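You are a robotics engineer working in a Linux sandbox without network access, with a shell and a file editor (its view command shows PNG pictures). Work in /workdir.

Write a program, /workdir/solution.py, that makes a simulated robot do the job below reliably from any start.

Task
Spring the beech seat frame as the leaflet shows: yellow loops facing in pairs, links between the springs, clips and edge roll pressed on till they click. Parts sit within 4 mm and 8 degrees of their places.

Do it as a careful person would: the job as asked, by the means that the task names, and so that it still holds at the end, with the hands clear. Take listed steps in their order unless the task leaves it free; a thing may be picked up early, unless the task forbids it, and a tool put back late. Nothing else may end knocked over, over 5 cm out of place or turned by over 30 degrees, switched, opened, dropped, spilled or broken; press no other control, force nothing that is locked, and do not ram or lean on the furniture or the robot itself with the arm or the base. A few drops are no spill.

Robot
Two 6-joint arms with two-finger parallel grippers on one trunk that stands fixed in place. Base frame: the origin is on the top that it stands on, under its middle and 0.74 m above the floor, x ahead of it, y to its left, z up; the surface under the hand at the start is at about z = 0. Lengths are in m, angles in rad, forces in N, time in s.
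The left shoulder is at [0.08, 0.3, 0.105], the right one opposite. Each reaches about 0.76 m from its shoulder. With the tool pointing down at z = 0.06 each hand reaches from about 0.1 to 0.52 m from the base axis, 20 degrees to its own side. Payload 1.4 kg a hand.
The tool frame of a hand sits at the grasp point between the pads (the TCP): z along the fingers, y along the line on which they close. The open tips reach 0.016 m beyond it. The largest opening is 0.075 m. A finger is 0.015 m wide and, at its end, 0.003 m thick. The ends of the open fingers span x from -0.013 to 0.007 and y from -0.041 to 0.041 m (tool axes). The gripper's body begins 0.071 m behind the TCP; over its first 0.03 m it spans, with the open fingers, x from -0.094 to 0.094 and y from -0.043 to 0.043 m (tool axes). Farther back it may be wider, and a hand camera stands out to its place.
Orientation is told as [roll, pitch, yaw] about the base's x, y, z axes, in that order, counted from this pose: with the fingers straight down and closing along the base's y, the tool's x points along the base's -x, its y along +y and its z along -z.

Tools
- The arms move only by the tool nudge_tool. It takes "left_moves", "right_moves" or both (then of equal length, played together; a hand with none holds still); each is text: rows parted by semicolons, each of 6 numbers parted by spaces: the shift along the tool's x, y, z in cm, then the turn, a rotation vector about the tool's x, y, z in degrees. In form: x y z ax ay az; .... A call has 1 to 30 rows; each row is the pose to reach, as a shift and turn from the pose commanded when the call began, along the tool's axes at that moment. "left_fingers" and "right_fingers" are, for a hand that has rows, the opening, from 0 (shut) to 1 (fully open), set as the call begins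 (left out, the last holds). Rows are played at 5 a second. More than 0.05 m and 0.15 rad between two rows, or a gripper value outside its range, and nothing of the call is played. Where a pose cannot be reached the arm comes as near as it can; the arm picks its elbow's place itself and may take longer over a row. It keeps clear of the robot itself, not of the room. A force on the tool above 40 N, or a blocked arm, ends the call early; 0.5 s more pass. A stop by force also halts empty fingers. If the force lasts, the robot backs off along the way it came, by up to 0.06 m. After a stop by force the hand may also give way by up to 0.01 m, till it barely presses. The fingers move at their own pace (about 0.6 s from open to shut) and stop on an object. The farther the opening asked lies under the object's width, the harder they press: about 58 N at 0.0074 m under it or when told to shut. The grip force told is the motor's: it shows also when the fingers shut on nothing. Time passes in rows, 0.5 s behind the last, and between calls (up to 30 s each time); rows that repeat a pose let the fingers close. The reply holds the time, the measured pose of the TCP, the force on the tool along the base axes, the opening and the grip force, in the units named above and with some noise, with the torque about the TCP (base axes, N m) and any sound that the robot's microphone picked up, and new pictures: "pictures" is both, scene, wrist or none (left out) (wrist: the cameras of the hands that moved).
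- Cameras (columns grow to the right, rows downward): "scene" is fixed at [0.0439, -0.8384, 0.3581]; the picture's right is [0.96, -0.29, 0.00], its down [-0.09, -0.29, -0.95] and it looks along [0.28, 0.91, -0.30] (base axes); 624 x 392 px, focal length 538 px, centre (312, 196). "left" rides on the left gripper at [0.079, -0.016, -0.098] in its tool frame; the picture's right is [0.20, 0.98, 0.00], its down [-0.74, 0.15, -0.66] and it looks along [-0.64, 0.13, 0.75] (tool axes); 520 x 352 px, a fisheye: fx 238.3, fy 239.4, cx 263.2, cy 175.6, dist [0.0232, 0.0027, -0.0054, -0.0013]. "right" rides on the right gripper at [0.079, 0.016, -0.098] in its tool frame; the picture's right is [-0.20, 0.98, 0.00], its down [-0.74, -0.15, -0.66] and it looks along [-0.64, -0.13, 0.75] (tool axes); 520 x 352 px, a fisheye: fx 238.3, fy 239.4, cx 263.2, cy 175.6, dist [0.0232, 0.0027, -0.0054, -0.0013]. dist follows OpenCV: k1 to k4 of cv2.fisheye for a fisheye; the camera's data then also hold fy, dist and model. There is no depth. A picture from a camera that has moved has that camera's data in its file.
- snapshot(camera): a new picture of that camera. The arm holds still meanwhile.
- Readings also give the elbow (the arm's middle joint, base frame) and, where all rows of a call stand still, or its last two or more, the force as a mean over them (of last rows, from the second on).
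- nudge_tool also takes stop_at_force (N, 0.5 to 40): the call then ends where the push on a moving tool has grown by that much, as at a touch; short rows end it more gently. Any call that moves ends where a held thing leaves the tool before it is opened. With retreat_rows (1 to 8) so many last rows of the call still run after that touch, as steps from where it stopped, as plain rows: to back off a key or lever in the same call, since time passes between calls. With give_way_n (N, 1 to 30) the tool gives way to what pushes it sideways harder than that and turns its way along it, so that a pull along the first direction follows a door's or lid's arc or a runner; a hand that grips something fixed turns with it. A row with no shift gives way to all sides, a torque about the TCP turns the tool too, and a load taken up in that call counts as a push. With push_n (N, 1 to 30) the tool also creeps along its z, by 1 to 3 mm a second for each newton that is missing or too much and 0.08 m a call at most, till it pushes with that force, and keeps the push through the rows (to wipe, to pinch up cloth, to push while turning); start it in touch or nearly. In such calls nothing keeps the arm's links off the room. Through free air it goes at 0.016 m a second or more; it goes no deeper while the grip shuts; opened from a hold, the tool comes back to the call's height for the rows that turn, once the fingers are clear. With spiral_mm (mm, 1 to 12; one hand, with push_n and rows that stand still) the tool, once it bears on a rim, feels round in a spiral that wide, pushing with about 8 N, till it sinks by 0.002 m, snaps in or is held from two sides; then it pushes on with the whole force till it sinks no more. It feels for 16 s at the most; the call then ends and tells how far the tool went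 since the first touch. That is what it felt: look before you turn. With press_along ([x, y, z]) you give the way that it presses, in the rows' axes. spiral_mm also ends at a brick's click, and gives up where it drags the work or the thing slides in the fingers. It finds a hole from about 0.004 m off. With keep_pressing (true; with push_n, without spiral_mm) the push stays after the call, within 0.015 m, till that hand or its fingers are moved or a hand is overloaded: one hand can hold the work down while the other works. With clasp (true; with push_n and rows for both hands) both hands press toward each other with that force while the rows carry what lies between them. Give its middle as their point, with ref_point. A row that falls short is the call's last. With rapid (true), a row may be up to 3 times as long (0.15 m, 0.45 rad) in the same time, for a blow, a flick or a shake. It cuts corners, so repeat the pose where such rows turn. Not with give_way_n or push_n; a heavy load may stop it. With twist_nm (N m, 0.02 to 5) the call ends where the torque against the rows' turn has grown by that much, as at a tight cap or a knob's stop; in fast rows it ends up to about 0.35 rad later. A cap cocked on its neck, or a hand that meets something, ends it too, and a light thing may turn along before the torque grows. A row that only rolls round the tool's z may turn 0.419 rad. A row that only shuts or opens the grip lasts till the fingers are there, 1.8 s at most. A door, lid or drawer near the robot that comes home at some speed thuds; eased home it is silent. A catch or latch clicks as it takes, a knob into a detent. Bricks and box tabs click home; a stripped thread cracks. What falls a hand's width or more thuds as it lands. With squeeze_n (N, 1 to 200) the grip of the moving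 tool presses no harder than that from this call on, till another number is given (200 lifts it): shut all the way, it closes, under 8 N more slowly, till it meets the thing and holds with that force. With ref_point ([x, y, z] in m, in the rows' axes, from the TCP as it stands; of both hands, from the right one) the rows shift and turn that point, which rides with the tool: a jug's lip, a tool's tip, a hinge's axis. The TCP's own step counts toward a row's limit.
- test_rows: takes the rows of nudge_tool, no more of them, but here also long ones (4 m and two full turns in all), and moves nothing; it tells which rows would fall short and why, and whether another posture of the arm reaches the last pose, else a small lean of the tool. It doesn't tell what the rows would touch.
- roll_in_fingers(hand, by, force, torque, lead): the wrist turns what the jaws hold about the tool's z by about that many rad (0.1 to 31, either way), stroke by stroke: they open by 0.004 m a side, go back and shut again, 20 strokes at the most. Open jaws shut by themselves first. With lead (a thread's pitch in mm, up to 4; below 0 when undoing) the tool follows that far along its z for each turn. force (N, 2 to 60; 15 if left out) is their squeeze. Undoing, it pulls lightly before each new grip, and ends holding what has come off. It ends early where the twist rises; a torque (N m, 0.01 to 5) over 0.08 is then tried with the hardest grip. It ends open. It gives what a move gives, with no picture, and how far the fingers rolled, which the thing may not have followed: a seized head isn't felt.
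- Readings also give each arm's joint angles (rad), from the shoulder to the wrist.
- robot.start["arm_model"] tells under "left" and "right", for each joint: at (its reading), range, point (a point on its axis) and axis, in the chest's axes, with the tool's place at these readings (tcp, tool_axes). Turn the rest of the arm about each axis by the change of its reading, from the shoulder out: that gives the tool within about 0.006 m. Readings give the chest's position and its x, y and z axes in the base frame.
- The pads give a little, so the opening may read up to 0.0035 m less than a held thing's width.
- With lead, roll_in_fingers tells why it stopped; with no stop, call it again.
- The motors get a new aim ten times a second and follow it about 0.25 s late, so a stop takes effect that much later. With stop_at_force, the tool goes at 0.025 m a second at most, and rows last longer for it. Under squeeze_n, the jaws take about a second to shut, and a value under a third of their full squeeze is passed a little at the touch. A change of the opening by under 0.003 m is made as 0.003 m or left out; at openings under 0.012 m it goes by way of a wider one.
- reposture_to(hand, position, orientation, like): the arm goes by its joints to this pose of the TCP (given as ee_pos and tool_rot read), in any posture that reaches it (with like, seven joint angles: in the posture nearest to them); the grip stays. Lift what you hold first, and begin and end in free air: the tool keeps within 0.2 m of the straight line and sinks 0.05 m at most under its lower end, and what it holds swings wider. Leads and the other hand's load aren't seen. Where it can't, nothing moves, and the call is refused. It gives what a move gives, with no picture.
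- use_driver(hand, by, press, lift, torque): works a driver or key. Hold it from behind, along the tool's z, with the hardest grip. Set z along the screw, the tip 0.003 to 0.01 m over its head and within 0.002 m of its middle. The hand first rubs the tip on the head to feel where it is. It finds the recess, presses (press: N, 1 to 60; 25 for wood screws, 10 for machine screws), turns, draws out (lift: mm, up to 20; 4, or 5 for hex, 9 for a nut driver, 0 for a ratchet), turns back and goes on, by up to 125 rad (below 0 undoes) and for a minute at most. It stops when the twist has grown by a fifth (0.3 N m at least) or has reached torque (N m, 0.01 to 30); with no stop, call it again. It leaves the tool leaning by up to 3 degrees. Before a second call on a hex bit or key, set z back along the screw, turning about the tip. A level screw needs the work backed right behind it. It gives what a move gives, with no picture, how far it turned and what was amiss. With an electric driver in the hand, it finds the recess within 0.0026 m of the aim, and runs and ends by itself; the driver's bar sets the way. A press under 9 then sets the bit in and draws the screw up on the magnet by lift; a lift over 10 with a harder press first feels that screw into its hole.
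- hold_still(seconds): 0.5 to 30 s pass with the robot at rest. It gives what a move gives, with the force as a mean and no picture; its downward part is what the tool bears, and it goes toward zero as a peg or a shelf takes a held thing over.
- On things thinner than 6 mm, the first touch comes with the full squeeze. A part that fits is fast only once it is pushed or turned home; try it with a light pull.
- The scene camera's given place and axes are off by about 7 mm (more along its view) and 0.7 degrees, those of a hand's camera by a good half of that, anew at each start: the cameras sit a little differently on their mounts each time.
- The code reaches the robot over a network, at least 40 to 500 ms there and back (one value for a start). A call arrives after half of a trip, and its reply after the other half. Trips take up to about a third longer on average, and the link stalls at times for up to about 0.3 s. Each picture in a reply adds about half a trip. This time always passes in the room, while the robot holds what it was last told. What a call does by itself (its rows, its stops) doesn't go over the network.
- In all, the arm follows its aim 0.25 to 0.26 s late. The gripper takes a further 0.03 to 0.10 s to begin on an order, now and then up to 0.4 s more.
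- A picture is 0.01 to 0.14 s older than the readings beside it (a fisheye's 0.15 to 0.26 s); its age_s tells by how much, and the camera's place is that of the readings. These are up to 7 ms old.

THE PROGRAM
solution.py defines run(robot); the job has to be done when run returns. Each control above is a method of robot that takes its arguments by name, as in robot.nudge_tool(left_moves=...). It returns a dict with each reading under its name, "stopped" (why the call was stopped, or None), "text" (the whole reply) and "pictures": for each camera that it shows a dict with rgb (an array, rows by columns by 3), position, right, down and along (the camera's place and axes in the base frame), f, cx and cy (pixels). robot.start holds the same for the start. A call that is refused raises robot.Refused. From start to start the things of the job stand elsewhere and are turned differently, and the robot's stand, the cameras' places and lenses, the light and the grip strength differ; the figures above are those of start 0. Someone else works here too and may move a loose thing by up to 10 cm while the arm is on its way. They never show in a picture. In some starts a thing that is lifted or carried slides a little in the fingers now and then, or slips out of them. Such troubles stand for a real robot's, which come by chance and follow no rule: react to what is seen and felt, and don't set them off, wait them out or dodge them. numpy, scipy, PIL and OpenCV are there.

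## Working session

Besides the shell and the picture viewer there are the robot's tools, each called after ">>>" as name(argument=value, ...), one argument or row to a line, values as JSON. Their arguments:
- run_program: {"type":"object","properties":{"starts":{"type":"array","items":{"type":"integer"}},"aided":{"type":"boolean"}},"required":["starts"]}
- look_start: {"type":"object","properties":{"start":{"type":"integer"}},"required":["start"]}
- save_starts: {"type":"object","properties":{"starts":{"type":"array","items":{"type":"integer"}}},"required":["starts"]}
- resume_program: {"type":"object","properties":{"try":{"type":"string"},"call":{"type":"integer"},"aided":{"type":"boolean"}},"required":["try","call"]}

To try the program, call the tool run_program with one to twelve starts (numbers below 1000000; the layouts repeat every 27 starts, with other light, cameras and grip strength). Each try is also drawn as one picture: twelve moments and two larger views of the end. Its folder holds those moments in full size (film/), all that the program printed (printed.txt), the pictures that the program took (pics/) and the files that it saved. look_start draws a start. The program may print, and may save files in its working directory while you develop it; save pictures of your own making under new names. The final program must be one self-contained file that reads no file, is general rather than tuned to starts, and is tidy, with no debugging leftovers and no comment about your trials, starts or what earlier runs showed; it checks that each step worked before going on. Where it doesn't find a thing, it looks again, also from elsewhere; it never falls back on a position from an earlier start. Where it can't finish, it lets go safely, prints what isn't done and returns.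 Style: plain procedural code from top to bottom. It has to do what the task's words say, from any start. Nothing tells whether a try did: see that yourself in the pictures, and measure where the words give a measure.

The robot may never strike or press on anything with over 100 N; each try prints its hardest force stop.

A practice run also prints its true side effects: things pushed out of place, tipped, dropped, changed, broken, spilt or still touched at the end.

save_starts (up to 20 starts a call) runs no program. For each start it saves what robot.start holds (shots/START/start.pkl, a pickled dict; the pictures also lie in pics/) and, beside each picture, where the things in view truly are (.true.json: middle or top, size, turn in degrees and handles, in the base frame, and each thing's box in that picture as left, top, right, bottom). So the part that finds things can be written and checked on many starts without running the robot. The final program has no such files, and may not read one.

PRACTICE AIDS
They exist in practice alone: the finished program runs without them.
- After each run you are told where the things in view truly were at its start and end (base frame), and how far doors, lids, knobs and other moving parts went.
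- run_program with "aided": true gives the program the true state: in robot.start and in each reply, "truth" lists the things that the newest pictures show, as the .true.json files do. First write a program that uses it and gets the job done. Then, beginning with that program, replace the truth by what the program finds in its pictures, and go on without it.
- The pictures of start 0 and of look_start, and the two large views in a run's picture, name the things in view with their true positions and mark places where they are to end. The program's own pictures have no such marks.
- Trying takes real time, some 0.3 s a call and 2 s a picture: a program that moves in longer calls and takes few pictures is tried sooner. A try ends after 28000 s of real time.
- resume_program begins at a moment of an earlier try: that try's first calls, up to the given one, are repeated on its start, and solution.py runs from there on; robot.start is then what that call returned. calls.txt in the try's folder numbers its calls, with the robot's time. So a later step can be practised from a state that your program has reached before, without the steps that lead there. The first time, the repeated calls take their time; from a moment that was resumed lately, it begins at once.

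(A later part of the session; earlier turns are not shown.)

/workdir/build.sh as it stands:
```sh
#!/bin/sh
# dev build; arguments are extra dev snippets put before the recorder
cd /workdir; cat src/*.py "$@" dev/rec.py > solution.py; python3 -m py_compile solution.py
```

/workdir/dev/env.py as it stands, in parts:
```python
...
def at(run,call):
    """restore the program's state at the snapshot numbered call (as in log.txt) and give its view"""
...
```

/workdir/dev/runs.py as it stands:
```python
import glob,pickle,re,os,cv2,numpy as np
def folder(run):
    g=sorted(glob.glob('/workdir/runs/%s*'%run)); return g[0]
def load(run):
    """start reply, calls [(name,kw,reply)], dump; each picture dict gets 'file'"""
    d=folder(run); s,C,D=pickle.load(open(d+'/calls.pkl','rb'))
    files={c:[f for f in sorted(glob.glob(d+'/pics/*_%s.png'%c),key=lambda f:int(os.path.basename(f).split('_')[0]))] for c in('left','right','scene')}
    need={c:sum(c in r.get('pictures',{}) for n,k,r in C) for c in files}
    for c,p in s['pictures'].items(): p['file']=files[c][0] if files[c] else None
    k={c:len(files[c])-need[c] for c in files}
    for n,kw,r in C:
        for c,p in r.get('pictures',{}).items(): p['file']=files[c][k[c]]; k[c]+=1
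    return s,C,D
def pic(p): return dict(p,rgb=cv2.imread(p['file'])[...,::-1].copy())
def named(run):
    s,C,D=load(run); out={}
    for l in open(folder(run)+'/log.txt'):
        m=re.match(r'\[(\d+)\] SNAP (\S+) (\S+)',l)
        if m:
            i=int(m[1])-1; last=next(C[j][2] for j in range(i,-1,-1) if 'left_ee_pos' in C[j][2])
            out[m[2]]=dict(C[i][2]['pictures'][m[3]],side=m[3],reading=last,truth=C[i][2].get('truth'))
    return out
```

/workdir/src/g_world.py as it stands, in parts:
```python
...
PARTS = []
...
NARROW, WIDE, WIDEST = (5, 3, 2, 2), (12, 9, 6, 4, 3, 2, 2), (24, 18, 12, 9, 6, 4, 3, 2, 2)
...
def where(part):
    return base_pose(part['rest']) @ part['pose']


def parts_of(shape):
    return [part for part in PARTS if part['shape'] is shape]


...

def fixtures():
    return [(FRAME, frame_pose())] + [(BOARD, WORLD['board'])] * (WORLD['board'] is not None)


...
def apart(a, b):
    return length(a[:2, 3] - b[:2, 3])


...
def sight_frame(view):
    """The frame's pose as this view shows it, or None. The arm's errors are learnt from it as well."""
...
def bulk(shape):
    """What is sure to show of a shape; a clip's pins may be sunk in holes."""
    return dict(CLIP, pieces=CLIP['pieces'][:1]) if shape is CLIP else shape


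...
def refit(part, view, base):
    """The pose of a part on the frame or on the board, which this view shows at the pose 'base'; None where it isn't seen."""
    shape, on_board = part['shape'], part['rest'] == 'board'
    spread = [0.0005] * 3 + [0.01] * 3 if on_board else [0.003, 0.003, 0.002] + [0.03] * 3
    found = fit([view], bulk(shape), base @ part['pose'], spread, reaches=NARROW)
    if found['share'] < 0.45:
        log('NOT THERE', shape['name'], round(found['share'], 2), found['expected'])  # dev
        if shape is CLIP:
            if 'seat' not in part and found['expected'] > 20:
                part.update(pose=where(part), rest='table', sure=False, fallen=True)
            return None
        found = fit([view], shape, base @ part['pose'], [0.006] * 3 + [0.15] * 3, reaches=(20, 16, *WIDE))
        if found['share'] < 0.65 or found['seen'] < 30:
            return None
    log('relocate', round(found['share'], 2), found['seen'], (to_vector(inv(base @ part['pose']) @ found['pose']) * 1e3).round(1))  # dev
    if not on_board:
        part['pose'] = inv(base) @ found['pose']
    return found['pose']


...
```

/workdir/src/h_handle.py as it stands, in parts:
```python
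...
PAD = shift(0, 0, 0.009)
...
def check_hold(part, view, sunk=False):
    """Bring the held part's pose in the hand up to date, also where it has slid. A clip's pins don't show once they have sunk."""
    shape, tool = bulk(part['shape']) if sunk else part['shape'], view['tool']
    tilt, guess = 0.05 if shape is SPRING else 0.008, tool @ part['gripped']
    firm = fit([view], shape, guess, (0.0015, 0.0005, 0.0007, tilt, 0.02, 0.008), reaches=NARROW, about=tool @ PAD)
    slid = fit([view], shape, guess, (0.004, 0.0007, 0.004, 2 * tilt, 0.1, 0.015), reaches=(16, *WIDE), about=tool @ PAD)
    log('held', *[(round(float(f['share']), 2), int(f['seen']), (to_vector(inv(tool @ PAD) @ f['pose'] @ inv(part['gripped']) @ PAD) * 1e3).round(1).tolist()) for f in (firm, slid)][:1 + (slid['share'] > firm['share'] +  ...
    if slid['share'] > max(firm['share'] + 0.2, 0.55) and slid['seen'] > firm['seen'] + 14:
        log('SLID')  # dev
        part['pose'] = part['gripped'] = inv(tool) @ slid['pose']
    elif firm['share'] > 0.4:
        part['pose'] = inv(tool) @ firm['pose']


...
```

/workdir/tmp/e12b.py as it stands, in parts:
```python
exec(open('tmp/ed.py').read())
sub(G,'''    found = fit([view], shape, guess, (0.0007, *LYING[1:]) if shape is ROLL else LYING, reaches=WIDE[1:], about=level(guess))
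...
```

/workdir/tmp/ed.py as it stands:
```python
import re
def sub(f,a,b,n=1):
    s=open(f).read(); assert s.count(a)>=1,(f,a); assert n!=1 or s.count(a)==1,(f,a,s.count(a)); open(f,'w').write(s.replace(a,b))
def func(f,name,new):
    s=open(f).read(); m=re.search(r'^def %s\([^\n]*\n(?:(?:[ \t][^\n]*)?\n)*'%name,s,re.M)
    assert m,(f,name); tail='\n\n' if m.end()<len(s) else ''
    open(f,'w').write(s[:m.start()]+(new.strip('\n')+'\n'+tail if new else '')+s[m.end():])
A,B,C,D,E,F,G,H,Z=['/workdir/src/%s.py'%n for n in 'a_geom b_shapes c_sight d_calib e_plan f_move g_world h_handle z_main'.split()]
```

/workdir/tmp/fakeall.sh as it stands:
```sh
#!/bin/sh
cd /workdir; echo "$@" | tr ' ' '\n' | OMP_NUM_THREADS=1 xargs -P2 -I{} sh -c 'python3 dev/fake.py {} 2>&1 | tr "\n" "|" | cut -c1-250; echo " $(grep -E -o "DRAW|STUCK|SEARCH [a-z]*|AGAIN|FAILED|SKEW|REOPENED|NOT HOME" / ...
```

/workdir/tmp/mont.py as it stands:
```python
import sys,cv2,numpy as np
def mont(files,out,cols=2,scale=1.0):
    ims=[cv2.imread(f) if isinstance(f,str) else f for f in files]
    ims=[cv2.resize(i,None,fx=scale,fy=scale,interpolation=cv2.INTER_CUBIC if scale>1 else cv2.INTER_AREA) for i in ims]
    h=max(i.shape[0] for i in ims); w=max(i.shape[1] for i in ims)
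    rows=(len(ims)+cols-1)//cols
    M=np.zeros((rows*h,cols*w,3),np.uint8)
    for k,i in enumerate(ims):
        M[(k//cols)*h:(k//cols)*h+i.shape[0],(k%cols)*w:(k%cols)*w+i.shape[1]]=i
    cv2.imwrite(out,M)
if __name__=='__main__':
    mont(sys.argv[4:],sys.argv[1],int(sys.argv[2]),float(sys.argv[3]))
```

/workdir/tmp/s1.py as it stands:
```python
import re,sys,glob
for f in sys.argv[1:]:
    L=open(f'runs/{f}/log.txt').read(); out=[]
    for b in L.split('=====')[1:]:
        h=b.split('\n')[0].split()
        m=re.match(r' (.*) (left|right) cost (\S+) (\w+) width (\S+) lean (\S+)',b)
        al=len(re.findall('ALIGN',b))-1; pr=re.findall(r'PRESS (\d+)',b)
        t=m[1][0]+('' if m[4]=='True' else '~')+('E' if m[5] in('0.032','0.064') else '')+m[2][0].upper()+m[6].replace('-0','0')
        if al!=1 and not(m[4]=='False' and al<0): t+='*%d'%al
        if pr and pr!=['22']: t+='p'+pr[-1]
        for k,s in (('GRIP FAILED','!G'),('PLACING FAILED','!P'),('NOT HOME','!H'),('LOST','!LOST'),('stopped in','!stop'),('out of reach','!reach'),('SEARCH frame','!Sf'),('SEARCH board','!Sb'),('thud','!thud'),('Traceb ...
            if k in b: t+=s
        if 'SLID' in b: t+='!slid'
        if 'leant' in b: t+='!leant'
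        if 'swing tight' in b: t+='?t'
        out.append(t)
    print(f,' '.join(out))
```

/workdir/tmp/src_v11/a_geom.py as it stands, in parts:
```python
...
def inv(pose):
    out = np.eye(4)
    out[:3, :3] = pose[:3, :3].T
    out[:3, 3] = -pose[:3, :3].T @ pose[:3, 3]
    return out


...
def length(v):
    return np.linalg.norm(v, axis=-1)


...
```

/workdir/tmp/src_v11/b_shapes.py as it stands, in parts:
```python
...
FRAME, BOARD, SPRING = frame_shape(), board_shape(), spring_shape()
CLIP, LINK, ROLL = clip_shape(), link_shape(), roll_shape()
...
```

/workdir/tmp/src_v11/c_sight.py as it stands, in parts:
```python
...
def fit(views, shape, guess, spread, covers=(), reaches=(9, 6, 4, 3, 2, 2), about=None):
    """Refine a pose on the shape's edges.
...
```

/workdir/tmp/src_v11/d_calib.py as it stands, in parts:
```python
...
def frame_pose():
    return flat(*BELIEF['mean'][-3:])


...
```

```bash
cd /workdir && cat > tmp/e1.py <<'EOF'
exec(open('tmp/ed.py').read())
sub(G,"""def fixtures():""","""def neighbours(part):
    \"\"\"The parts of the same kind on the frame, whose outlines may run into this one's in a picture.\"\"\"
    return [(other['shape'], where(other)) for other in parts_of(part['shape']) if other is not part and other['rest'] == 'frame']


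def fixtures():""")
sub(G,"""base @ part['pose'], spread, reaches=NARROW)""","""base @ part['pose'], spread, neighbours(part), NARROW)""")
sub(G,"""[0.006] * 3 + [0.15] * 3, reaches=(20, 16, *WIDE))""","""[0.006] * 3 + [0.15] * 3, neighbours(part), (20, 16, *WIDE))""")
sub(H,"""(0.0015, 0.0005, 0.0007, tilt, 0.02, 0.008), reaches=NARROW, about=tool @ PAD)""","""(0.0015, 0.0005, 0.0007, tilt, 0.02, 0.008), neighbours(part), NARROW, tool @ PAD)""")
sub(H,"""(0.004, 0.0007, 0.004, 2 * tilt, 0.1, 0.015), reaches=(16, *WIDE), about=tool @ PAD)""","""(0.004, 0.0007, 0.004, 2 * tilt, 0.1, 0.015), neighbours(part), (16, *WIDE), tool @ PAD)""")
EOF
python3 tmp/e1.py; cat > tmp/q4.py <<'EOF'
exec(open('/workdir/dev/env.py').read())
import re
log=lambda *a:None
res={}
for r in sorted(os.listdir('runs')):
    if not any(r.startswith(a) for a in sys.argv[1:]): continue
    cs=sorted({int(m[1]) for l in open(f'runs/{r}/log.txt') for m in [re.match(r'\[(\d+)\] (relocate|NOT THERE)',l)] if m})
    for c in cs:
        v=at(r,c)
        ps=[p for p in PARTS if p['rest']=='frame' and p['shape'] is not ROLL]
        if not ps or apart(v['tool'],frame_pose())>0.2: continue
        base=sight_frame(v)
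        if base is None: continue
        for p in ps:
            if p['shape'] is SPRING and any(q['shape'] is CLIP for q in ps): continue
            if 'seat' in p and (p['shape'] is CLIP or v['tool'][2,3]<0.11): continue
            a,b=[fit([v],bulk(p['shape']),base@p['pose'],[0.003,0.003,0.002]+[0.03]*3,cov,NARROW) for cov in ((),neighbours(p))]
            d=length((a['pose']-b['pose'])[:3,3])*1e3
            res.setdefault(p['shape']['name'],[]).append((a['share'],b['share'],a['seen'],b['seen'],d))
            if min(a['share'],b['share'])<0.5 or d>1.2: print(r,c,p['shape']['name'],'old %.2f/%d new %.2f/%d d %.1f'%(a['share'],a['seen'],b['share'],b['seen'],d),((inv(base)@a['pose']-p['pose'])[:3,3]*1e3).round(1),((inv(base)@b['pose']-p['pose'])[:3,3]*1e3).round(1))
for n,R in res.items(): print(n,len(R),np.mean(R,axis=0).round(2))
EOF
python3 tmp/q4.py 046_start152 046_start145 048_start179 048_start176 048_start178 047_start152 047_start56 047_start48
```

```text
048_start179 378 link old 0.32/32 new 0.35/15 d 2.8 [ 1.3  1.1 -1.2] [-0.1 -0.3  0.7]
spring 80 [  0.93   0.93 158.2  158.2    0.  ]
link 119 [ 0.86  0.9  53.29 50.77  0.11]
clip 8 [ 0.85  0.85 45.   45.    0.  ]
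```

```bash
cd /workdir && ./build.sh && sh tmp/fakeall.sh 13 17 2>&1 | tail -3
```

```text
layout 17 in place 17 of 17; picks 19 calls 378 pics 91 sim 890 s, cpu 63 s|	 
layout 13 in place 17 of 17; picks 22 calls 431 pics 102 sim 1019 s, cpu 72 s|	 
```

>>> run_program(
  starts=[175,180,181,182,183,184,185,186,187,188,189,190],
)

```text
start 175: the program ran to its end; ended at 1318 s after 469 calls; force stops 0; side effects: none; picture: runs/049_start175/film.png
truly, at the start (base frame, m): beech seat frame middle [0.39, 0.144, 0.022], turned -87.0 degrees; zigzag spring middle [0.243, 0.443, 0.01], turned -11.0 degrees; zigzag spring middle [0.347, 0.491, 0.01], turned 5.0 degrees; zigzag spring middle [0.425, 0.509, 0.01], turned 1.0 degrees; zigzag spring middle [0.51, 0.475, 0.01], turned -5.0 degrees; spring link middle [0.413, -0.193, 0.01], turned -86.0 degrees; spring link middle [0.551, -0.275, 0.01], turned -107.0 degrees; spring link middle [0.591, -0.144, 0.01], turned -117.0 degrees; spring link middle [0.459, -0.329, 0.01], turned 88.0 degrees; spring clip middle [0.3, -0.201, 0.019], turned -97.0 degrees; spring clip middle [0.294, -0.246, 0.019], turned -97.0 degrees; spring clip middle [0.289, -0.292, 0.019], turned -97.0 degrees; spring clip middle [0.283, -0.338, 0.019], turned -97.0 degrees; spring clip middle [0.356, -0.207, 0.019], turned -97.0 degrees; spring clip middle [0.35, -0.253, 0.019], turned -97.0 degrees; spring clip middle [0.345, -0.299, 0.019], turned -97.0 degrees
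truly, at the end (base frame, m): beech seat frame middle [0.39, 0.144, 0.022], turned -86.0 degrees; zigzag spring middle [0.394, 0.237, 0.038], turned -87.0 degrees; zigzag spring middle [0.398, 0.174, 0.038], turned 94.0 degrees; zigzag spring middle [0.402, 0.113, 0.038], turned -87.0 degrees; zigzag spring middle [0.405, 0.053, 0.038], turned 93.0 degrees; spring link middle [0.403, 0.084, 0.048], turned -86.0 degrees; spring link middle [0.397, 0.205, 0.048], turned 94.0 degrees; spring link middle [0.424, 0.145, 0.048], turned -87.0 degrees; spring link middle [0.375, 0.142, 0.048], turned -87.0 degrees; spring clip middle [0.512, 0.12, 0.031], turned -87.0 degrees; spring clip middle [0.508, 0.182, 0.031], turned -87.0 degrees; spring clip middle [0.504, 0.244, 0.031], turned -87.0 degrees; spring clip middle [0.288, 0.169, 0.031], turned 94.0 degrees; spring clip middle [0.284, 0.231, 0.031], turned -87.0 degrees; spring clip middle [0.296, 0.045, 0.031], turned -87.0 degrees; spring clip middle [0.292, 0.107, 0.031], turned -87.0 degrees

start 180: the program ran to its end; ended at 947 s after 375 calls; force stops 0; side effects: none; picture: runs/049_start180/film.png
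truly, at the start (base frame, m): beech seat frame middle [0.336, 0.138, 0.022], turned -91.0 degrees; zigzag spring middle [0.269, 0.482, 0.01], turned -4.0 degrees; zigzag spring middle [0.349, 0.482, 0.01], turned 0.0 degrees; zigzag spring middle [0.433, 0.451, 0.01], turned 0.0 degrees; zigzag spring middle [0.507, 0.444, 0.01], turned -5.0 degrees; spring link middle [0.409, -0.17, 0.01], turned -76.0 degrees; spring link middle [0.567, -0.238, 0.01], turned -82.0 degrees; spring link middle [0.535, -0.105, 0.01], turned 72.0 degrees; spring link middle [0.437, -0.337, 0.01], turned -80.0 degrees; spring clip middle [0.193, -0.172, 0.019], turned -66.0 degrees; spring clip middle [0.212, -0.214, 0.019], turned -66.0 degrees; spring clip middle [0.231, -0.256, 0.019], turned -66.0 degrees; spring clip middle [0.25, -0.298, 0.019], turned -66.0 degrees; spring clip middle [0.245, -0.149, 0.019], turned -66.0 degrees; spring clip middle [0.263, -0.191, 0.019], turned -66.0 degrees; spring clip middle [0.282, -0.233, 0.019], turned -66.0 degrees
truly, at the end (base frame, m): beech seat frame middle [0.336, 0.138, 0.022], turned -91.0 degrees; zigzag spring middle [0.347, 0.23, 0.038], turned -91.0 degrees; zigzag spring middle [0.344, 0.108, 0.038], turned -91.0 degrees; zigzag spring middle [0.345, 0.168, 0.038], turned 89.0 degrees; zigzag spring middle [0.344, 0.047, 0.038], turned 89.0 degrees; spring link middle [0.37, 0.138, 0.048], turned -91.0 degrees; spring link middle [0.32, 0.139, 0.048], turned -90.0 degrees; spring link middle [0.346, 0.2, 0.048], turned 89.0 degrees; spring link middle [0.343, 0.078, 0.048], turned 90.0 degrees; spring clip middle [0.237, 0.232, 0.031], turned -91.0 degrees; spring clip middle [0.456, 0.105, 0.031], turned -91.0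 degrees; spring clip middle [0.236, 0.17, 0.031], turned 89.0 degrees; spring clip middle [0.235, 0.108, 0.031], turned 89.0 degrees; spring clip middle [0.457, 0.229, 0.031], turned -91.0 degrees; spring clip middle [0.456, 0.167, 0.031], turned -91.0 degrees; spring clip middle [0.455, 0.043, 0.031], turned -91.0 degrees

start 181: the program ran to its end; ended at 1177 s after 398 calls; force stops 0; side effects: none; picture: runs/049_start181/film.png
truly, at the start (base frame, m): beech seat frame middle [0.397, 0.236, 0.022], turned -92.0 degrees; zigzag spring middle [0.188, 0.496, 0.01], turned 3.0 degrees; zigzag spring middle [0.329, 0.547, 0.01], turned -175.0 degrees; zigzag spring middle [0.403, 0.575, 0.01], turned -1.0 degrees; zigzag spring middle [0.516, 0.563, 0.01], turned -1.0 degrees; spring link middle [0.377, -0.111, 0.01], turned -95.0 degrees; spring link middle [0.446, -0.175, 0.01], turned -92.0 degrees; spring link middle [0.553, -0.106, 0.01], turned -79.0 degrees; spring link middle [0.421, -0.257, 0.01], turned 150.0 degrees; spring clip middle [0.217, -0.101, 0.019], turned -83.0 degrees; spring clip middle [0.222, -0.147, 0.019], turned -83.0 degrees; spring clip middle [0.228, -0.192, 0.019], turned -83.0 degrees; spring clip middle [0.233, -0.238, 0.019], turned -83.0 degrees; spring clip middle [0.273, -0.094, 0.019], turned -83.0 degrees; spring clip middle [0.278, -0.14, 0.019], turned -83.0 degrees; spring clip middle [0.284, -0.186, 0.019], turned -83.0 degrees
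truly, at the end (base frame, m): beech seat frame middle [0.397, 0.236, 0.022], turned -92.0 degrees; zigzag spring middle [0.411, 0.329, 0.038], turned -92.0 degrees; zigzag spring middle [0.405, 0.206, 0.038], turned -92.0 degrees; zigzag spring middle [0.404, 0.142, 0.038], turned 88.0 degrees; zigzag spring middle [0.409, 0.267, 0.038], turned 88.0 degrees; spring link middle [0.411, 0.298, 0.048], turned 88.0 degrees; spring link middle [0.404, 0.174, 0.048], turned -92.0 degrees; spring link middle [0.382, 0.238, 0.048], turned -92.0 degrees; spring link middle [0.431, 0.235, 0.048], turned -92.0 degrees; spring clip middle [0.516, 0.201, 0.031], turned -92.0 degrees; spring clip middle [0.52, 0.325, 0.031], turned -92.0 degrees; spring clip middle [0.298, 0.27, 0.031], turned -92.0 degrees; spring clip middle [0.514, 0.139, 0.031], turned -92.0 degrees; spring clip middle [0.518, 0.263, 0.031], turned -92.0 degrees; spring clip middle [0.296, 0.208, 0.031], turned 89.0 degrees; spring clip middle [0.3, 0.332, 0.031], turned 88.0 degrees

start 182: the program ran to its end; ended at 1006 s after 398 calls; force stops 0; side effects: none; picture: runs/049_start182/film.png
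truly, at the start (base frame, m): beech seat frame middle [0.331, 0.212, 0.022], turned -173.0 degrees; zigzag spring middle [0.101, 0.529, 0.01], turned 7.0 degrees; zigzag spring middle [0.248, 0.561, 0.01], turned 27.0 degrees; zigzag spring middle [0.374, 0.6, 0.01], turned 1.0 degrees; zigzag spring middle [0.46, 0.585, 0.01], turned 8.0 degrees; spring link middle [0.353, -0.092, 0.01], turned -98.0 degrees; spring link middle [0.515, -0.133, 0.01], turned 72.0 degrees; spring link middle [0.424, -0.071, 0.01], turned 133.0 degrees; spring link middle [0.44, -0.232, 0.01], turned -112.0 degrees; spring clip middle [0.16, -0.071, 0.019], turned -72.0 degrees; spring clip middle [0.174, -0.115, 0.019], turned -72.0 degrees; spring clip middle [0.188, -0.159, 0.019], turned -72.0 degrees; spring clip middle [0.202, -0.203, 0.019], turned -72.0 degrees; spring clip middle [0.213, -0.054, 0.019], turned -72.0 degrees; spring clip middle [0.227, -0.098, 0.019], turned -72.0 degrees; spring clip middle [0.241, -0.142, 0.019], turned -72.0 degrees
truly, at the end (base frame, m): beech seat frame middle [0.33, 0.212, 0.022], turned -173.0 degrees; zigzag spring middle [0.301, 0.199, 0.038], turned -174.0 degrees; zigzag spring middle [0.424, 0.212, 0.038], turned -174.0 degrees; zigzag spring middle [0.24, 0.192, 0.038], turned 6.0 degrees; zigzag spring middle [0.363, 0.206, 0.038], turned 7.0 degrees; spring link middle [0.394, 0.209, 0.048], turned 7.0 degrees; spring link middle [0.329, 0.227, 0.048], turned -173.0 degrees; spring link middle [0.27, 0.195, 0.048], turned -173.0 degrees; spring link middle [0.334, 0.177, 0.048], turned -173.0 degrees; spring clip middle [0.375, 0.096, 0.031], turned 7.0 degrees; spring clip middle [0.227, 0.301, 0.031], turned -173.0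 degrees; spring clip middle [0.288, 0.308, 0.031], turned 7.0 degrees; spring clip middle [0.437, 0.103, 0.031], turned 7.0 degrees; spring clip middle [0.411, 0.322, 0.031], turned 7.0 degrees; spring clip middle [0.35, 0.315, 0.031], turned 7.0 degrees; spring clip middle [0.314, 0.089, 0.031], turned 7.0 degrees

start 183: the program ran to its end; ended at 1055 s after 372 calls; force stops 0; side effects: none; picture: runs/049_start183/film.png
truly, at the start (base frame, m): beech seat frame middle [0.339, 0.043, 0.022], turned -77.0 degrees; zigzag spring middle [0.156, 0.362, 0.01], turned -178.0 degrees; zigzag spring middle [0.273, 0.368, 0.01], turned 7.0 degrees; zigzag spring middle [0.39, 0.377, 0.01], turned -1.0 degrees; zigzag spring middle [0.515, 0.407, 0.01], turned -171.0 degrees; spring link middle [0.542, -0.26, 0.01], turned -72.0 degrees; spring link middle [0.364, -0.274, 0.01], turned 52.0 degrees; spring link middle [0.467, -0.257, 0.01], turned -74.0 degrees; spring link middle [0.486, -0.372, 0.01], turned -124.0 degrees; spring clip middle [0.18, -0.255, 0.019], turned -79.0 degrees; spring clip middle [0.188, -0.3, 0.019], turned -79.0 degrees; spring clip middle [0.197, -0.346, 0.019], turned -79.0 degrees; spring clip middle [0.205, -0.391, 0.019], turned -79.0 degrees; spring clip middle [0.235, -0.245, 0.019], turned -79.0 degrees; spring clip middle [0.243, -0.29, 0.019], turned -79.0 degrees; spring clip middle [0.252, -0.335, 0.019], turned -79.0 degrees
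truly, at the end (base frame, m): beech seat frame middle [0.339, 0.043, 0.022], turned -77.0 degrees; zigzag spring middle [0.369, -0.044, 0.038], turned 103.0 degrees; zigzag spring middle [0.355, 0.014, 0.038], turned -77.0 degrees; zigzag spring middle [0.327, 0.136, 0.038], turned -77.0 degrees; zigzag spring middle [0.341, 0.074, 0.038], turned 102.0 degrees; spring link middle [0.371, 0.048, 0.048], turned 103.0 degrees; spring link middle [0.334, 0.104, 0.048], turned 103.0 degrees; spring link middle [0.324, 0.038, 0.048], turned -77.0 degrees; spring link middle [0.362, -0.017, 0.048], turned -77.0 degrees; spring clip middle [0.449, 0.1, 0.031], turned 103.0 degrees; spring clip middle [0.221, 0.112, 0.031], turned 103.0 degrees; spring clip middle [0.477, -0.021, 0.031], turned -77.0 degrees; spring clip middle [0.248, -0.009, 0.031], turned -77.0 degrees; spring clip middle [0.436, 0.161, 0.031], turned -78.0 degrees; spring clip middle [0.262, -0.07, 0.031], turned -77.0 degrees; spring clip middle [0.234, 0.051, 0.031], turned -78.0 degrees

start 184: the program ran to its end; ended at 929 s after 357 calls; force stops 0; side effects: none; picture: runs/049_start184/film.png
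truly, at the start (base frame, m): beech seat frame middle [0.359, 0.123, 0.022], turned -96.0 degrees; zigzag spring middle [0.178, 0.459, 0.01], turned 12.0 degrees; zigzag spring middle [0.331, 0.478, 0.01], turned -14.0 degrees; zigzag spring middle [0.428, 0.507, 0.01], turned -3.0 degrees; zigzag spring middle [0.505, 0.491, 0.01], turned 4.0 degrees; spring link middle [0.407, -0.148, 0.01], turned -25.0 degrees; spring link middle [0.392, -0.285, 0.01], turned -91.0 degrees; spring link middle [0.556, -0.185, 0.01], turned -60.0 degrees; spring link middle [0.483, -0.295, 0.01], turned -110.0 degrees; spring clip middle [0.213, -0.16, 0.019], turned -79.0 degrees; spring clip middle [0.222, -0.205, 0.019], turned -79.0 degrees; spring clip middle [0.231, -0.25, 0.019], turned -79.0 degrees; spring clip middle [0.24, -0.295, 0.019], turned -79.0 degrees; spring clip middle [0.267, -0.149, 0.019], turned -79.0 degrees; spring clip middle [0.276, -0.194, 0.019], turned -79.0 degrees; spring clip middle [0.286, -0.239, 0.019], turned -79.0 degrees
truly, at the end (base frame, m): beech seat frame middle [0.359, 0.123, 0.022], turned -96.0 degrees; zigzag spring middle [0.378, 0.214, 0.038], turned -95.0 degrees; zigzag spring middle [0.36, 0.03, 0.038], turned 84.0 degrees; zigzag spring middle [0.366, 0.09, 0.038], turned -96.0 degrees; zigzag spring middle [0.372, 0.15, 0.038], turned 83.0 degrees; spring link middle [0.376, 0.182, 0.048], turned -95.0 degrees; spring link middle [0.364, 0.06, 0.048], turned -96.0 degrees; spring link middle [0.393, 0.118, 0.048], turned 84.0 degrees; spring link middle [0.345, 0.123, 0.048], turned -96.0 degrees; spring clip middle [0.488, 0.203, 0.031], turned -96.0 degrees; spring clip middle [0.476, 0.08, 0.031], turned -96.0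 degrees; spring clip middle [0.257, 0.102, 0.031], turned 84.0 degrees; spring clip middle [0.263, 0.164, 0.031], turned 84.0 degrees; spring clip middle [0.269, 0.225, 0.031], turned -95.0 degrees; spring clip middle [0.482, 0.142, 0.031], turned -96.0 degrees; spring clip middle [0.25, 0.04, 0.031], turned -96.0 degrees

start 185: the program ran to its end; ended at 1163 s after 399 calls; force stops 0; side effects: none; picture: runs/049_start185/film.png
truly, at the start (base frame, m): beech seat frame middle [0.308, 0.186, 0.022], turned -80.0 degrees; zigzag spring middle [0.253, 0.502, 0.01], turned 7.0 degrees; zigzag spring middle [0.348, 0.507, 0.01], turned -1.0 degrees; zigzag spring middle [0.426, 0.536, 0.01], turned -1.0 degrees; zigzag spring middle [0.498, 0.55, 0.01], turned 0.0 degrees; spring link middle [0.351, -0.108, 0.01], turned -72.0 degrees; spring link middle [0.392, -0.24, 0.01], turned -55.0 degrees; spring link middle [0.594, -0.121, 0.01], turned -116.0 degrees; spring link middle [0.512, -0.169, 0.01], turned -75.0 degrees; spring clip middle [0.153, -0.125, 0.019], turned -60.0 degrees; spring clip middle [0.176, -0.165, 0.019], turned -60.0 degrees; spring clip middle [0.199, -0.204, 0.019], turned -60.0 degrees; spring clip middle [0.222, -0.244, 0.019], turned -60.0 degrees; spring clip middle [0.201, -0.097, 0.019], turned -60.0 degrees; spring clip middle [0.224, -0.137, 0.019], turned -60.0 degrees; spring clip middle [0.248, -0.176, 0.019], turned -60.0 degrees
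truly, at the end (base frame, m): beech seat frame middle [0.308, 0.186, 0.022], turned -80.0 degrees; zigzag spring middle [0.301, 0.279, 0.038], turned -80.0 degrees; zigzag spring middle [0.325, 0.157, 0.038], turned -80.0 degrees; zigzag spring middle [0.314, 0.216, 0.038], turned 99.0 degrees; zigzag spring middle [0.336, 0.098, 0.038], turned 100.0 degrees; spring link middle [0.307, 0.248, 0.048], turned -79.0 degrees; spring link middle [0.33, 0.128, 0.048], turned 100.0 degrees; spring link middle [0.342, 0.193, 0.048], turned -80.0 degrees; spring link middle [0.295, 0.182, 0.048], turned -80.0 degrees; spring clip middle [0.443, 0.116, 0.031], turned 100.0 degrees; spring clip middle [0.204, 0.199, 0.031], turned -80.0 degrees; spring clip middle [0.193, 0.26, 0.031], turned -80.0 degrees; spring clip middle [0.215, 0.138, 0.031], turned 100.0 degrees; spring clip middle [0.421, 0.238, 0.031], turned -80.0 degrees; spring clip middle [0.41, 0.299, 0.031], turned -80.0 degrees; spring clip middle [0.432, 0.177, 0.031], turned -80.0 degrees

start 186: the program ran to its end; ended at 955 s after 380 calls; force stops 0; side effects: none; picture: runs/049_start186/film.png
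truly, at the start (base frame, m): beech seat frame middle [0.348, 0.24, 0.022], turned -90.0 degrees; zigzag spring middle [0.178, 0.573, 0.01], turned 0.0 degrees; zigzag spring middle [0.265, 0.59, 0.01], turned -5.0 degrees; zigzag spring middle [0.396, 0.553, 0.01], turned -20.0 degrees; zigzag spring middle [0.508, 0.605, 0.01], turned -1.0 degrees; spring link middle [0.373, -0.067, 0.01], turned -102.0 degrees; spring link middle [0.423, -0.194, 0.01], turned -61.0 degrees; spring link middle [0.522, -0.032, 0.01], turned -94.0 degrees; spring link middle [0.542, -0.2, 0.01], turned -109.0 degrees; spring clip middle [0.194, -0.104, 0.019], turned -79.0 degrees; spring clip middle [0.203, -0.149, 0.019], turned -79.0 degrees; spring clip middle [0.212, -0.194, 0.019], turned -79.0 degrees; spring clip middle [0.22, -0.239, 0.019], turned -79.0 degrees; spring clip middle [0.249, -0.093, 0.019], turned -79.0 degrees; spring clip middle [0.258, -0.138, 0.019], turned -79.0 degrees; spring clip middle [0.267, -0.183, 0.019], turned -79.0 degrees
truly, at the end (base frame, m): beech seat frame middle [0.348, 0.24, 0.022], turned -90.0 degrees; zigzag spring middle [0.358, 0.333, 0.038], turned -90.0 degrees; zigzag spring middle [0.358, 0.21, 0.038], turned -91.0 degrees; zigzag spring middle [0.357, 0.147, 0.038], turned 90.0 degrees; zigzag spring middle [0.357, 0.27, 0.038], turned 89.0 degrees; spring link middle [0.358, 0.302, 0.048], turned 90.0 degrees; spring link middle [0.333, 0.24, 0.048], turned -90.0 degrees; spring link middle [0.381, 0.239, 0.048], turned -90.0 degrees; spring link middle [0.357, 0.179, 0.048], turned -90.0 degrees; spring clip middle [0.468, 0.334, 0.031], turned -90.0 degrees; spring clip middle [0.247, 0.209, 0.031], turned 90.0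 degrees; spring clip middle [0.468, 0.272, 0.031], turned -90.0 degrees; spring clip middle [0.468, 0.21, 0.031], turned -90.0 degrees; spring clip middle [0.247, 0.333, 0.031], turned 90.0 degrees; spring clip middle [0.247, 0.271, 0.031], turned 90.0 degrees; spring clip middle [0.468, 0.148, 0.031], turned -90.0 degrees

start 187: the program ran to its end; ended at 1214 s after 439 calls; force stops 0; side effects: none; picture: runs/049_start187/film.png
truly, at the start (base frame, m): beech seat frame middle [0.416, 0.112, 0.022], turned -85.0 degrees; zigzag spring middle [0.262, 0.439, 0.01], turned 5.0 degrees; zigzag spring middle [0.353, 0.42, 0.01], turned 1.0 degrees; zigzag spring middle [0.431, 0.439, 0.01], turned -2.0 degrees; zigzag spring middle [0.549, 0.439, 0.01], turned 4.0 degrees; spring link middle [0.433, -0.222, 0.01], turned -80.0 degrees; spring link middle [0.413, -0.342, 0.01], turned -113.0 degrees; spring link middle [0.591, -0.218, 0.01], turned -93.0 degrees; spring link middle [0.526, -0.254, 0.01], turned 75.0 degrees; spring clip middle [0.262, -0.241, 0.019], turned -83.0 degrees; spring clip middle [0.268, -0.286, 0.019], turned -83.0 degrees; spring clip middle [0.273, -0.332, 0.019], turned -83.0 degrees; spring clip middle [0.278, -0.378, 0.019], turned -83.0 degrees; spring clip middle [0.318, -0.234, 0.019], turned -83.0 degrees; spring clip middle [0.323, -0.28, 0.019], turned -83.0 degrees; spring clip middle [0.329, -0.326, 0.019], turned -83.0 degrees
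truly, at the end (base frame, m): beech seat frame middle [0.416, 0.112, 0.022], turned -85.0 degrees; zigzag spring middle [0.423, 0.142, 0.038], turned 95.0 degrees; zigzag spring middle [0.418, 0.205, 0.038], turned -85.0 degrees; zigzag spring middle [0.428, 0.082, 0.038], turned -85.0 degrees; zigzag spring middle [0.433, 0.021, 0.038], turned 95.0 degrees; spring link middle [0.42, 0.174, 0.048], turned -86.0 degrees; spring link middle [0.431, 0.05, 0.048], turned -85.0 degrees; spring link middle [0.448, 0.114, 0.048], turned -86.0 degrees; spring link middle [0.401, 0.109, 0.048], turned 95.0 degrees; spring clip middle [0.538, 0.091, 0.031], turned -85.0 degrees; spring clip middle [0.528, 0.214, 0.031], turned -85.0 degrees; spring clip middle [0.324, 0.011, 0.031], turned -85.0 degrees; spring clip middle [0.308, 0.196, 0.031], turned 95.0 degrees; spring clip middle [0.533, 0.153, 0.031], turned -85.0 degrees; spring clip middle [0.314, 0.135, 0.031], turned -85.0 degrees; spring clip middle [0.543, 0.029, 0.031], turned -85.0 degrees

start 188: the program ran to its end; ended at 1044 s after 400 calls; force stops 0; side effects: none; picture: runs/049_start188/film.png
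truly, at the start (base frame, m): beech seat frame middle [0.309, 0.076, 0.022], turned -84.0 degrees; zigzag spring middle [0.199, 0.403, 0.01], turned -5.0 degrees; zigzag spring middle [0.284, 0.4, 0.01], turned 4.0 degrees; zigzag spring middle [0.356, 0.434, 0.01], turned 2.0 degrees; zigzag spring middle [0.439, 0.406, 0.01], turned 7.0 degrees; spring link middle [0.343, -0.262, 0.01], turned -84.0 degrees; spring link middle [0.367, -0.363, 0.01], turned -59.0 degrees; spring link middle [0.437, -0.249, 0.01], turned -78.0 degrees; spring link middle [0.497, -0.303, 0.01], turned -85.0 degrees; spring clip middle [0.182, -0.316, 0.019], turned -69.0 degrees; spring clip middle [0.198, -0.359, 0.019], turned -69.0 degrees; spring clip middle [0.215, -0.402, 0.019], turned -69.0 degrees; spring clip middle [0.252, -0.286, 0.019], turned -50.0 degrees; spring clip middle [0.251, -0.338, 0.019], turned -69.0 degrees; spring clip middle [0.267, -0.381, 0.019], turned -69.0 degrees; edge roll middle [0.414, -0.155, 0.013], turned 7.0 degrees
truly, at the end (base frame, m): beech seat frame middle [0.309, 0.076, 0.022], turned -84.0 degrees; zigzag spring middle [0.321, 0.046, 0.038], turned -84.0 degrees; zigzag spring middle [0.327, -0.015, 0.038], turned 96.0 degrees; zigzag spring middle [0.308, 0.169, 0.038], turned -84.0 degrees; zigzag spring middle [0.314, 0.106, 0.038], turned 95.0 degrees; spring link middle [0.311, 0.137, 0.048], turned 95.0 degrees; spring link middle [0.324, 0.015, 0.048], turned 96.0 degrees; spring link middle [0.292, 0.073, 0.048], turned -84.0 degrees; spring link middle [0.342, 0.078, 0.048], turned 95.0 degrees; spring clip middle [0.419, 0.18, 0.031], turned 95.0 degrees; spring clip middle [0.206, 0.096, 0.031], turned 96.0 degrees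; spring clip middle [0.199, 0.158, 0.031], turned 96.0 degrees; spring clip middle [0.218, -0.027, 0.031], turned -84.0 degrees; spring clip middle [0.425, 0.119, 0.031], turned -85.0 degrees; spring clip middle [0.438, -0.005, 0.031], turned -84.0 degrees; spring clip middle [0.212, 0.034, 0.031], turned -84.0 degrees

start 189: the program ran to its end; ended at 978 s after 394 calls; force stops 0; side effects: none; picture: runs/049_start189/film.png
truly, at the start (base frame, m): beech seat frame middle [0.32, 0.131, 0.022], turned 102.0 degrees; zigzag spring middle [0.255, 0.474, 0.01], turned -8.0 degrees; zigzag spring middle [0.339, 0.472, 0.01], turned 0.0 degrees; zigzag spring middle [0.431, 0.491, 0.01], turned -179.0 degrees; zigzag spring middle [0.503, 0.458, 0.01], turned -2.0 degrees; spring link middle [0.356, -0.218, 0.01], turned -91.0 degrees; spring link middle [0.413, -0.17, 0.01], turned -102.0 degrees; spring link middle [0.471, -0.177, 0.01], turned -76.0 degrees; spring link middle [0.548, -0.21, 0.01], turned 174.0 degrees; spring clip middle [0.242, -0.203, 0.019], turned -91.0 degrees; spring clip middle [0.241, -0.249, 0.019], turned -91.0 degrees; spring clip middle [0.24, -0.295, 0.019], turned -91.0 degrees; spring clip middle [0.24, -0.341, 0.019], turned -91.0 degrees; spring clip middle [0.298, -0.204, 0.019], turned -91.0 degrees; spring clip middle [0.297, -0.25, 0.019], turned -91.0 degrees; spring clip middle [0.296, -0.296, 0.019], turned -91.0 degrees
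truly, at the end (base frame, m): beech seat frame middle [0.32, 0.131, 0.022], turned 102.0 degrees; zigzag spring middle [0.302, 0.159, 0.038], turned 102.0 degrees; zigzag spring middle [0.315, 0.1, 0.038], turned -78.0 degrees; zigzag spring middle [0.328, 0.04, 0.038], turned 102.0 degrees; zigzag spring middle [0.29, 0.22, 0.038], turned -79.0 degrees; spring link middle [0.32, 0.07, 0.048], turned -78.0 degrees; spring link middle [0.296, 0.19, 0.048], turned -79.0 degrees; spring link middle [0.284, 0.125, 0.048], turned -78.0 degrees; spring link middle [0.332, 0.134, 0.048], turned -78.0 degrees; spring clip middle [0.424, 0.121, 0.031], turned -78.0 degrees; spring clip middle [0.399, 0.242, 0.031], turned -79.0 degrees; spring clip middle [0.221, 0.016, 0.031], turned -78.0 degrees; spring clip middle [0.183, 0.198, 0.031], turned 102.0 degrees; spring clip middle [0.412, 0.182, 0.031], turned -78.0 degrees; spring clip middle [0.437, 0.06, 0.031], turned -78.0 degrees; spring clip middle [0.196, 0.137, 0.031], turned -78.0 degrees

start 190: the program ran to its end; ended at 1092 s after 430 calls; force stops 0; side effects: none; picture: runs/049_start190/film.png
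truly, at the start (base frame, m): beech seat frame middle [0.319, 0.194, 0.022], turned 0.0 degrees; zigzag spring middle [0.142, 0.558, 0.01], turned -28.0 degrees; zigzag spring middle [0.318, 0.569, 0.01], turned -30.0 degrees; zigzag spring middle [0.435, 0.607, 0.01], turned 0.0 degrees; zigzag spring middle [0.557, 0.591, 0.01], turned -5.0 degrees; spring link middle [0.427, -0.071, 0.01], turned 103.0 degrees; spring link middle [0.443, -0.211, 0.01], turned -123.0 degrees; spring link middle [0.566, -0.114, 0.01], turned 27.0 degrees; spring link middle [0.489, -0.097, 0.01], turned -86.0 degrees; spring clip middle [0.209, -0.061, 0.019], turned -79.0 degrees; spring clip middle [0.218, -0.106, 0.019], turned -79.0 degrees; spring clip middle [0.227, -0.151, 0.019], turned -79.0 degrees; spring clip middle [0.236, -0.196, 0.019], turned -79.0 degrees; spring clip middle [0.264, -0.05, 0.019], turned -79.0 degrees; spring clip middle [0.273, -0.095, 0.019], turned -79.0 degrees; spring clip middle [0.282, -0.14, 0.019], turned -79.0 degrees
truly, at the end (base frame, m): beech seat frame middle [0.319, 0.194, 0.022], turned 0.0 degrees; zigzag spring middle [0.226, 0.204, 0.038], turned 0.0 degrees; zigzag spring middle [0.35, 0.203, 0.038], turned 0.0 degrees; zigzag spring middle [0.412, 0.203, 0.038], turned 179.0 degrees; zigzag spring middle [0.287, 0.204, 0.038], turned 180.0 degrees; spring link middle [0.38, 0.204, 0.048], turned 180.0 degrees; spring link middle [0.255, 0.205, 0.048], turned -1.0 degrees; spring link middle [0.318, 0.228, 0.048], turned 0.0 degrees; spring link middle [0.318, 0.18, 0.048], turned 180.0 degrees; spring clip middle [0.288, 0.314, 0.031], turned -1.0 degrees; spring clip middle [0.226, 0.315, 0.031], turned -1.0 degrees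; spring clip middle [0.287, 0.094, 0.031], turned 0.0 degrees; spring clip middle [0.411, 0.093, 0.031], turned 179.0 degrees; spring clip middle [0.412, 0.314, 0.031], turned 0.0 degrees; spring clip middle [0.35, 0.314, 0.031], turned -1.0 degrees; spring clip middle [0.349, 0.094, 0.031], turned 0.0 degrees
```

```bash
cd /workdir; rm -rf tmp/src_v12; cp -r src tmp/src_v12; python3 tmp/s1.py $(ls runs | grep ^049); for r in $(ls runs | grep ^049); do echo -n "$(grep -o "heard: [a-z, ]*" runs/$r/log.txt | tr '\n' ' ' | sed 's/heard: //g' | tr ' ,' '\n\n' | grep . | sort | uniq -c | tr -s ' \n' ' ');"; done; echo; grep -A14 "NOT BARE" runs/049_start175/log.txt | grep -v -E "RSS|learn" | sed -E 's/ +/ /g' | cut -c1-130
```

```text
049_start175 sL5 sL0 s~L15 sL10 sL-5 c~R15 cL15 c~R15 cL25 c~R15 cL15*3 c~R15 cL5 cEL30 cER25*2 cR20 cR15 l~R35!G l~R-15 lL-5 lR30 l~R15 lL10 lR35 eL15p29
049_start180 sL0 sL0 s~L15 sL5 sL5 cEL25 cEL25 cR30 cER20*2 cEL15 cEL15 cR-10*2 cR5 lR40*-1!G lR40*2 lR20 lER35 lR30 eL5
049_start181 sL0*2 sL0*3 sL20 sL5?t cEL30?t cEL25 cEL20 cL15 cR-10*2?t cL-5?t cL15 cL15?t lR40 lL20?t l~R-5!G?t l~ER20 lL0?t l~R0?t lL15?t eL10?t
049_start182 s~L0 sL0 sL0 sL10 sL5?t cEL20*2?t cL-5 cR15*2?t cR10*2 cL-5?t cL0 cL0 cL0*3?t lL15?t lL10 l~R15?t lL5?t l~R0?t lL0?t eL0p29
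049_start183 sL10 sL0 s~L-35 sL15 sL15 cEL35 c~R-35 cL15 cR-30 cER-15 cR25 cR5 cR-5 cR0 lR20 lR10 lR20 lR10 eR0
049_start184 sL5 sL0 sL-20 sL10 cEL25 cEL25 cEL15 cER20!reach cEL15 cR25!reach cR-10*2 cR5 lL30 lR15 lR30 lR25 eR15p29!reach
049_start185 sL0 sL0 s~L15 sL0 sL0*2?t cL-30?t cEL20 cER15?t cL-15?t cL0 cL10 cR5?t cL0?t lR20 lL15?t lR40!H lL0?t lR30?t eR15p29?t
049_start186 sL0 sL0 sL30 sL5?t cEL30?t cEL25*2 cEL20 cL-5 cL-5 cR-10*2?t cL10?t cL-5?t lR35 lL15?t lL-30*-1!G lL-30 lL40 eL0p29
049_start187 sL10 sL5 s~L20 sL15 sL-10 c~R10 cL30!P cL35*2 c~R10 cL15 c~R10 cL20 cEL35*2 cER35*2 cR25 cR15 cR10 l~R0 lL10 lR30 lER40 lR35 eR15p29
049_start188 sL10 sL5 s~L10 sL5 s~L0 sL15 c~R-30*2 cL10!slid?t cR-35 cEL35?t cR25 cR-15 cR15 cR0 cR0 lR25 lR10 lR20 lR15 eR5p29
049_start189 s~L0 sL0 sL5 sL10 sL0 cEL35 cEL30 cER25*2 cEL25*-1!G cEL25 cR30*3 cR20*2 cR10 cR5 lR35*2 lR20 lR25 lR30 e~R15 eL10?t
049_start190 sL0 sL0 s~L35 sL0 s~L15 sL5?t cL-10?t cR20*5?t cR15*3 cR10*3 cL-5?t cL-5 cL5*2 cL0 l~R5 lL15?t lL20 l~R25?t lL15 lR-30?t e~L0 eL0p29
 9 snap ; 9 snap ; 9 snap ; 9 snap ; 9 snap ; 9 snap ; 9 snap ; 9 snap ; 9 snap ; 9 snap ; 9 snap ; 9 snap ;
```

```bash
cd /workdir && for r in 049_start187 046_start160; do grep -B10 -A4 "PLACING FAILED" runs/$r/log.txt | grep -v -E "RSS" | sed -E 's/ +/ /g' | cut -c1-200; done; grep -h "out of reach" runs/049_start184/log.txt runs/048_start168/log.txt runs/048_start174/log.txt | cut -c1-230; sed -n 1,200p dev/fake.py | grep -n -E "move|argv|exec" | head -20
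```

```text
[131] learn right chi 6.6 share 0.94 503
[131] held (0.82, 23, [-0.4, 0.0, 0.1, -0.1, 5.8, 0.0])
[131] ALIGN depth -30.8 [-1.4 -1.1 44.8 0.4 10.7 -0.7] [0. 0.]
[133] learn right chi 2.4 share 0.98 393
[133] held (0.96, 23, [-0.3, 0.1, 0.1, -0.3, 1.9, 0.7])
[133] ALIGN depth 8.2 [-0.5 0.1 5.8 2.8 -7.3 -0.6] [0. 0.]
[136] ===== clip left cost 2.5 True width 0.016 lean 30 at [-0. 0.] [0.332 0.008 0.067] [0.093 0.1103] 
[141] learn left chi 2.7 share 0.99 481
[141] relocate 0.9 44 [-0.2 -0.1 -0.7 -5.7 9.8 -0.7]
[143] GRIP clip left off [ 0.4 0.8 0.4 -1.9 2.5 3.9] width 0.0147
[144] PLACING FAILED
[146] learn left chi 1.1 share 0.97 339
[146] held (0.81, 30, [0.7, 0.3, -0.1, -0.4, 2.0, 1.2])
[146] ALIGN depth -32.5 [-1.3 0.4 46.5 0.4 -3.2 1.5] [0. 0.]
[148] learn left chi 3.1 share 0.99 378
[128] learn right chi 4.9 share 0.98 515
[128] held (0.77, 23, [0.0, 0.0, 0.1, -0.3, 6.0, -0.1])
[128] ALIGN depth -31.2 [ 1.4 1.2 45.2 2. -11.9 -0.1] [0. 0.]
[130] learn right chi 5.4 share 0.99 497
[130] held (1.0, 25, [-0.3, 0.2, 0.3, -0.5, 11.2, 0.7])
[130] ALIGN depth 8.6 [ 1.2 -0.6 5.4 0.9 -4.3 3.7] [0. 0.]
[133] ===== clip left cost 2.5 True width 0.016 lean 30 at [ 0. -0.] [ 0.332 0.012 -3.062] [0.093 0.1103] 
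[138] learn left chi 6.3 share 0.98 510
[138] relocate 0.9 45 [ -0.2 0.6 -0.9 7.6 -17.8 2.1]
[140] GRIP clip left off [ 1.2 0.6 0.1 -3.8 1.4 3. ] width 0.0147
[141] PLACING FAILED
[143] learn left chi 1.5 share 0.97 346
[143] held (0.75, 30, [0.2, 0.1, -0.2, -0.5, -2.9, 1.2])
[143] ALIGN depth -33.0 [ 0.3 -0. 47. 1.3 9.2 4.7] [0. 0.]
[145] learn left chi 1.6 share 0.98 372
[177] TEXT ["right hand out of reach, approached as far as the arm can: row 1 (row 1: the arm can't take that pose from this posture; short by 0.0 m and 0.07 rad)"] None
[212] TEXT ["right hand out of reach, approached as far as the arm can: row 1 (row 1: the arm can't take that pose from this posture; short by 0.0 m and 0.052 rad)"] None
[350] TEXT ["right hand out of reach, approached as far as the arm can: row 1 (row 1: the arm can't take that pose from this posture; short by 0.0 m and 0.052 rad)"] None
[162] TEXT ["left hand out of reach, approached as far as the arm can: row 6 (row 6: the arm would meet the robot's body; short by 0.007 m and 0.035 rad)", 'heard: snap'] None
[172] TEXT ["left hand out of reach, approached as far as the arm can: row 1 (row 1: the arm can't take that pose from this posture; short by 0.0 m and 0.052 rad)"] None
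1:# offline stand-in: python3 dev/fake.py LAYOUT [events]; events like move:frame:12 (at pick n), drop:3, slip:5
4:lay=int(sys.argv[1]); EV=[e.split(':') for e in sys.argv[2:]]
68:            if h+'_moves' not in k: continue
83:            rows=np.array([r.split() for r in k[h+'_moves'].split(';')],float)/np.repeat([100,180/np.pi],3); assert len(rows)<=30
104:                            EV.remove(e); print('event',e,held['shape']['name'])
114:                    EV.remove(e); p=[p for p in P if p.get('home')][int(e[2])]; p.update(home=False,pose=shift(z=.002)@p['pose']); heard='pop'; print('event',e)
115:                if e[0]=='move' and int(e[2])<=s.picks and not held and W[h][2,3]>0.1:
116:                    EV.remove(e); print('event',e); D=flat(*np.array(e[3:6],float))
```

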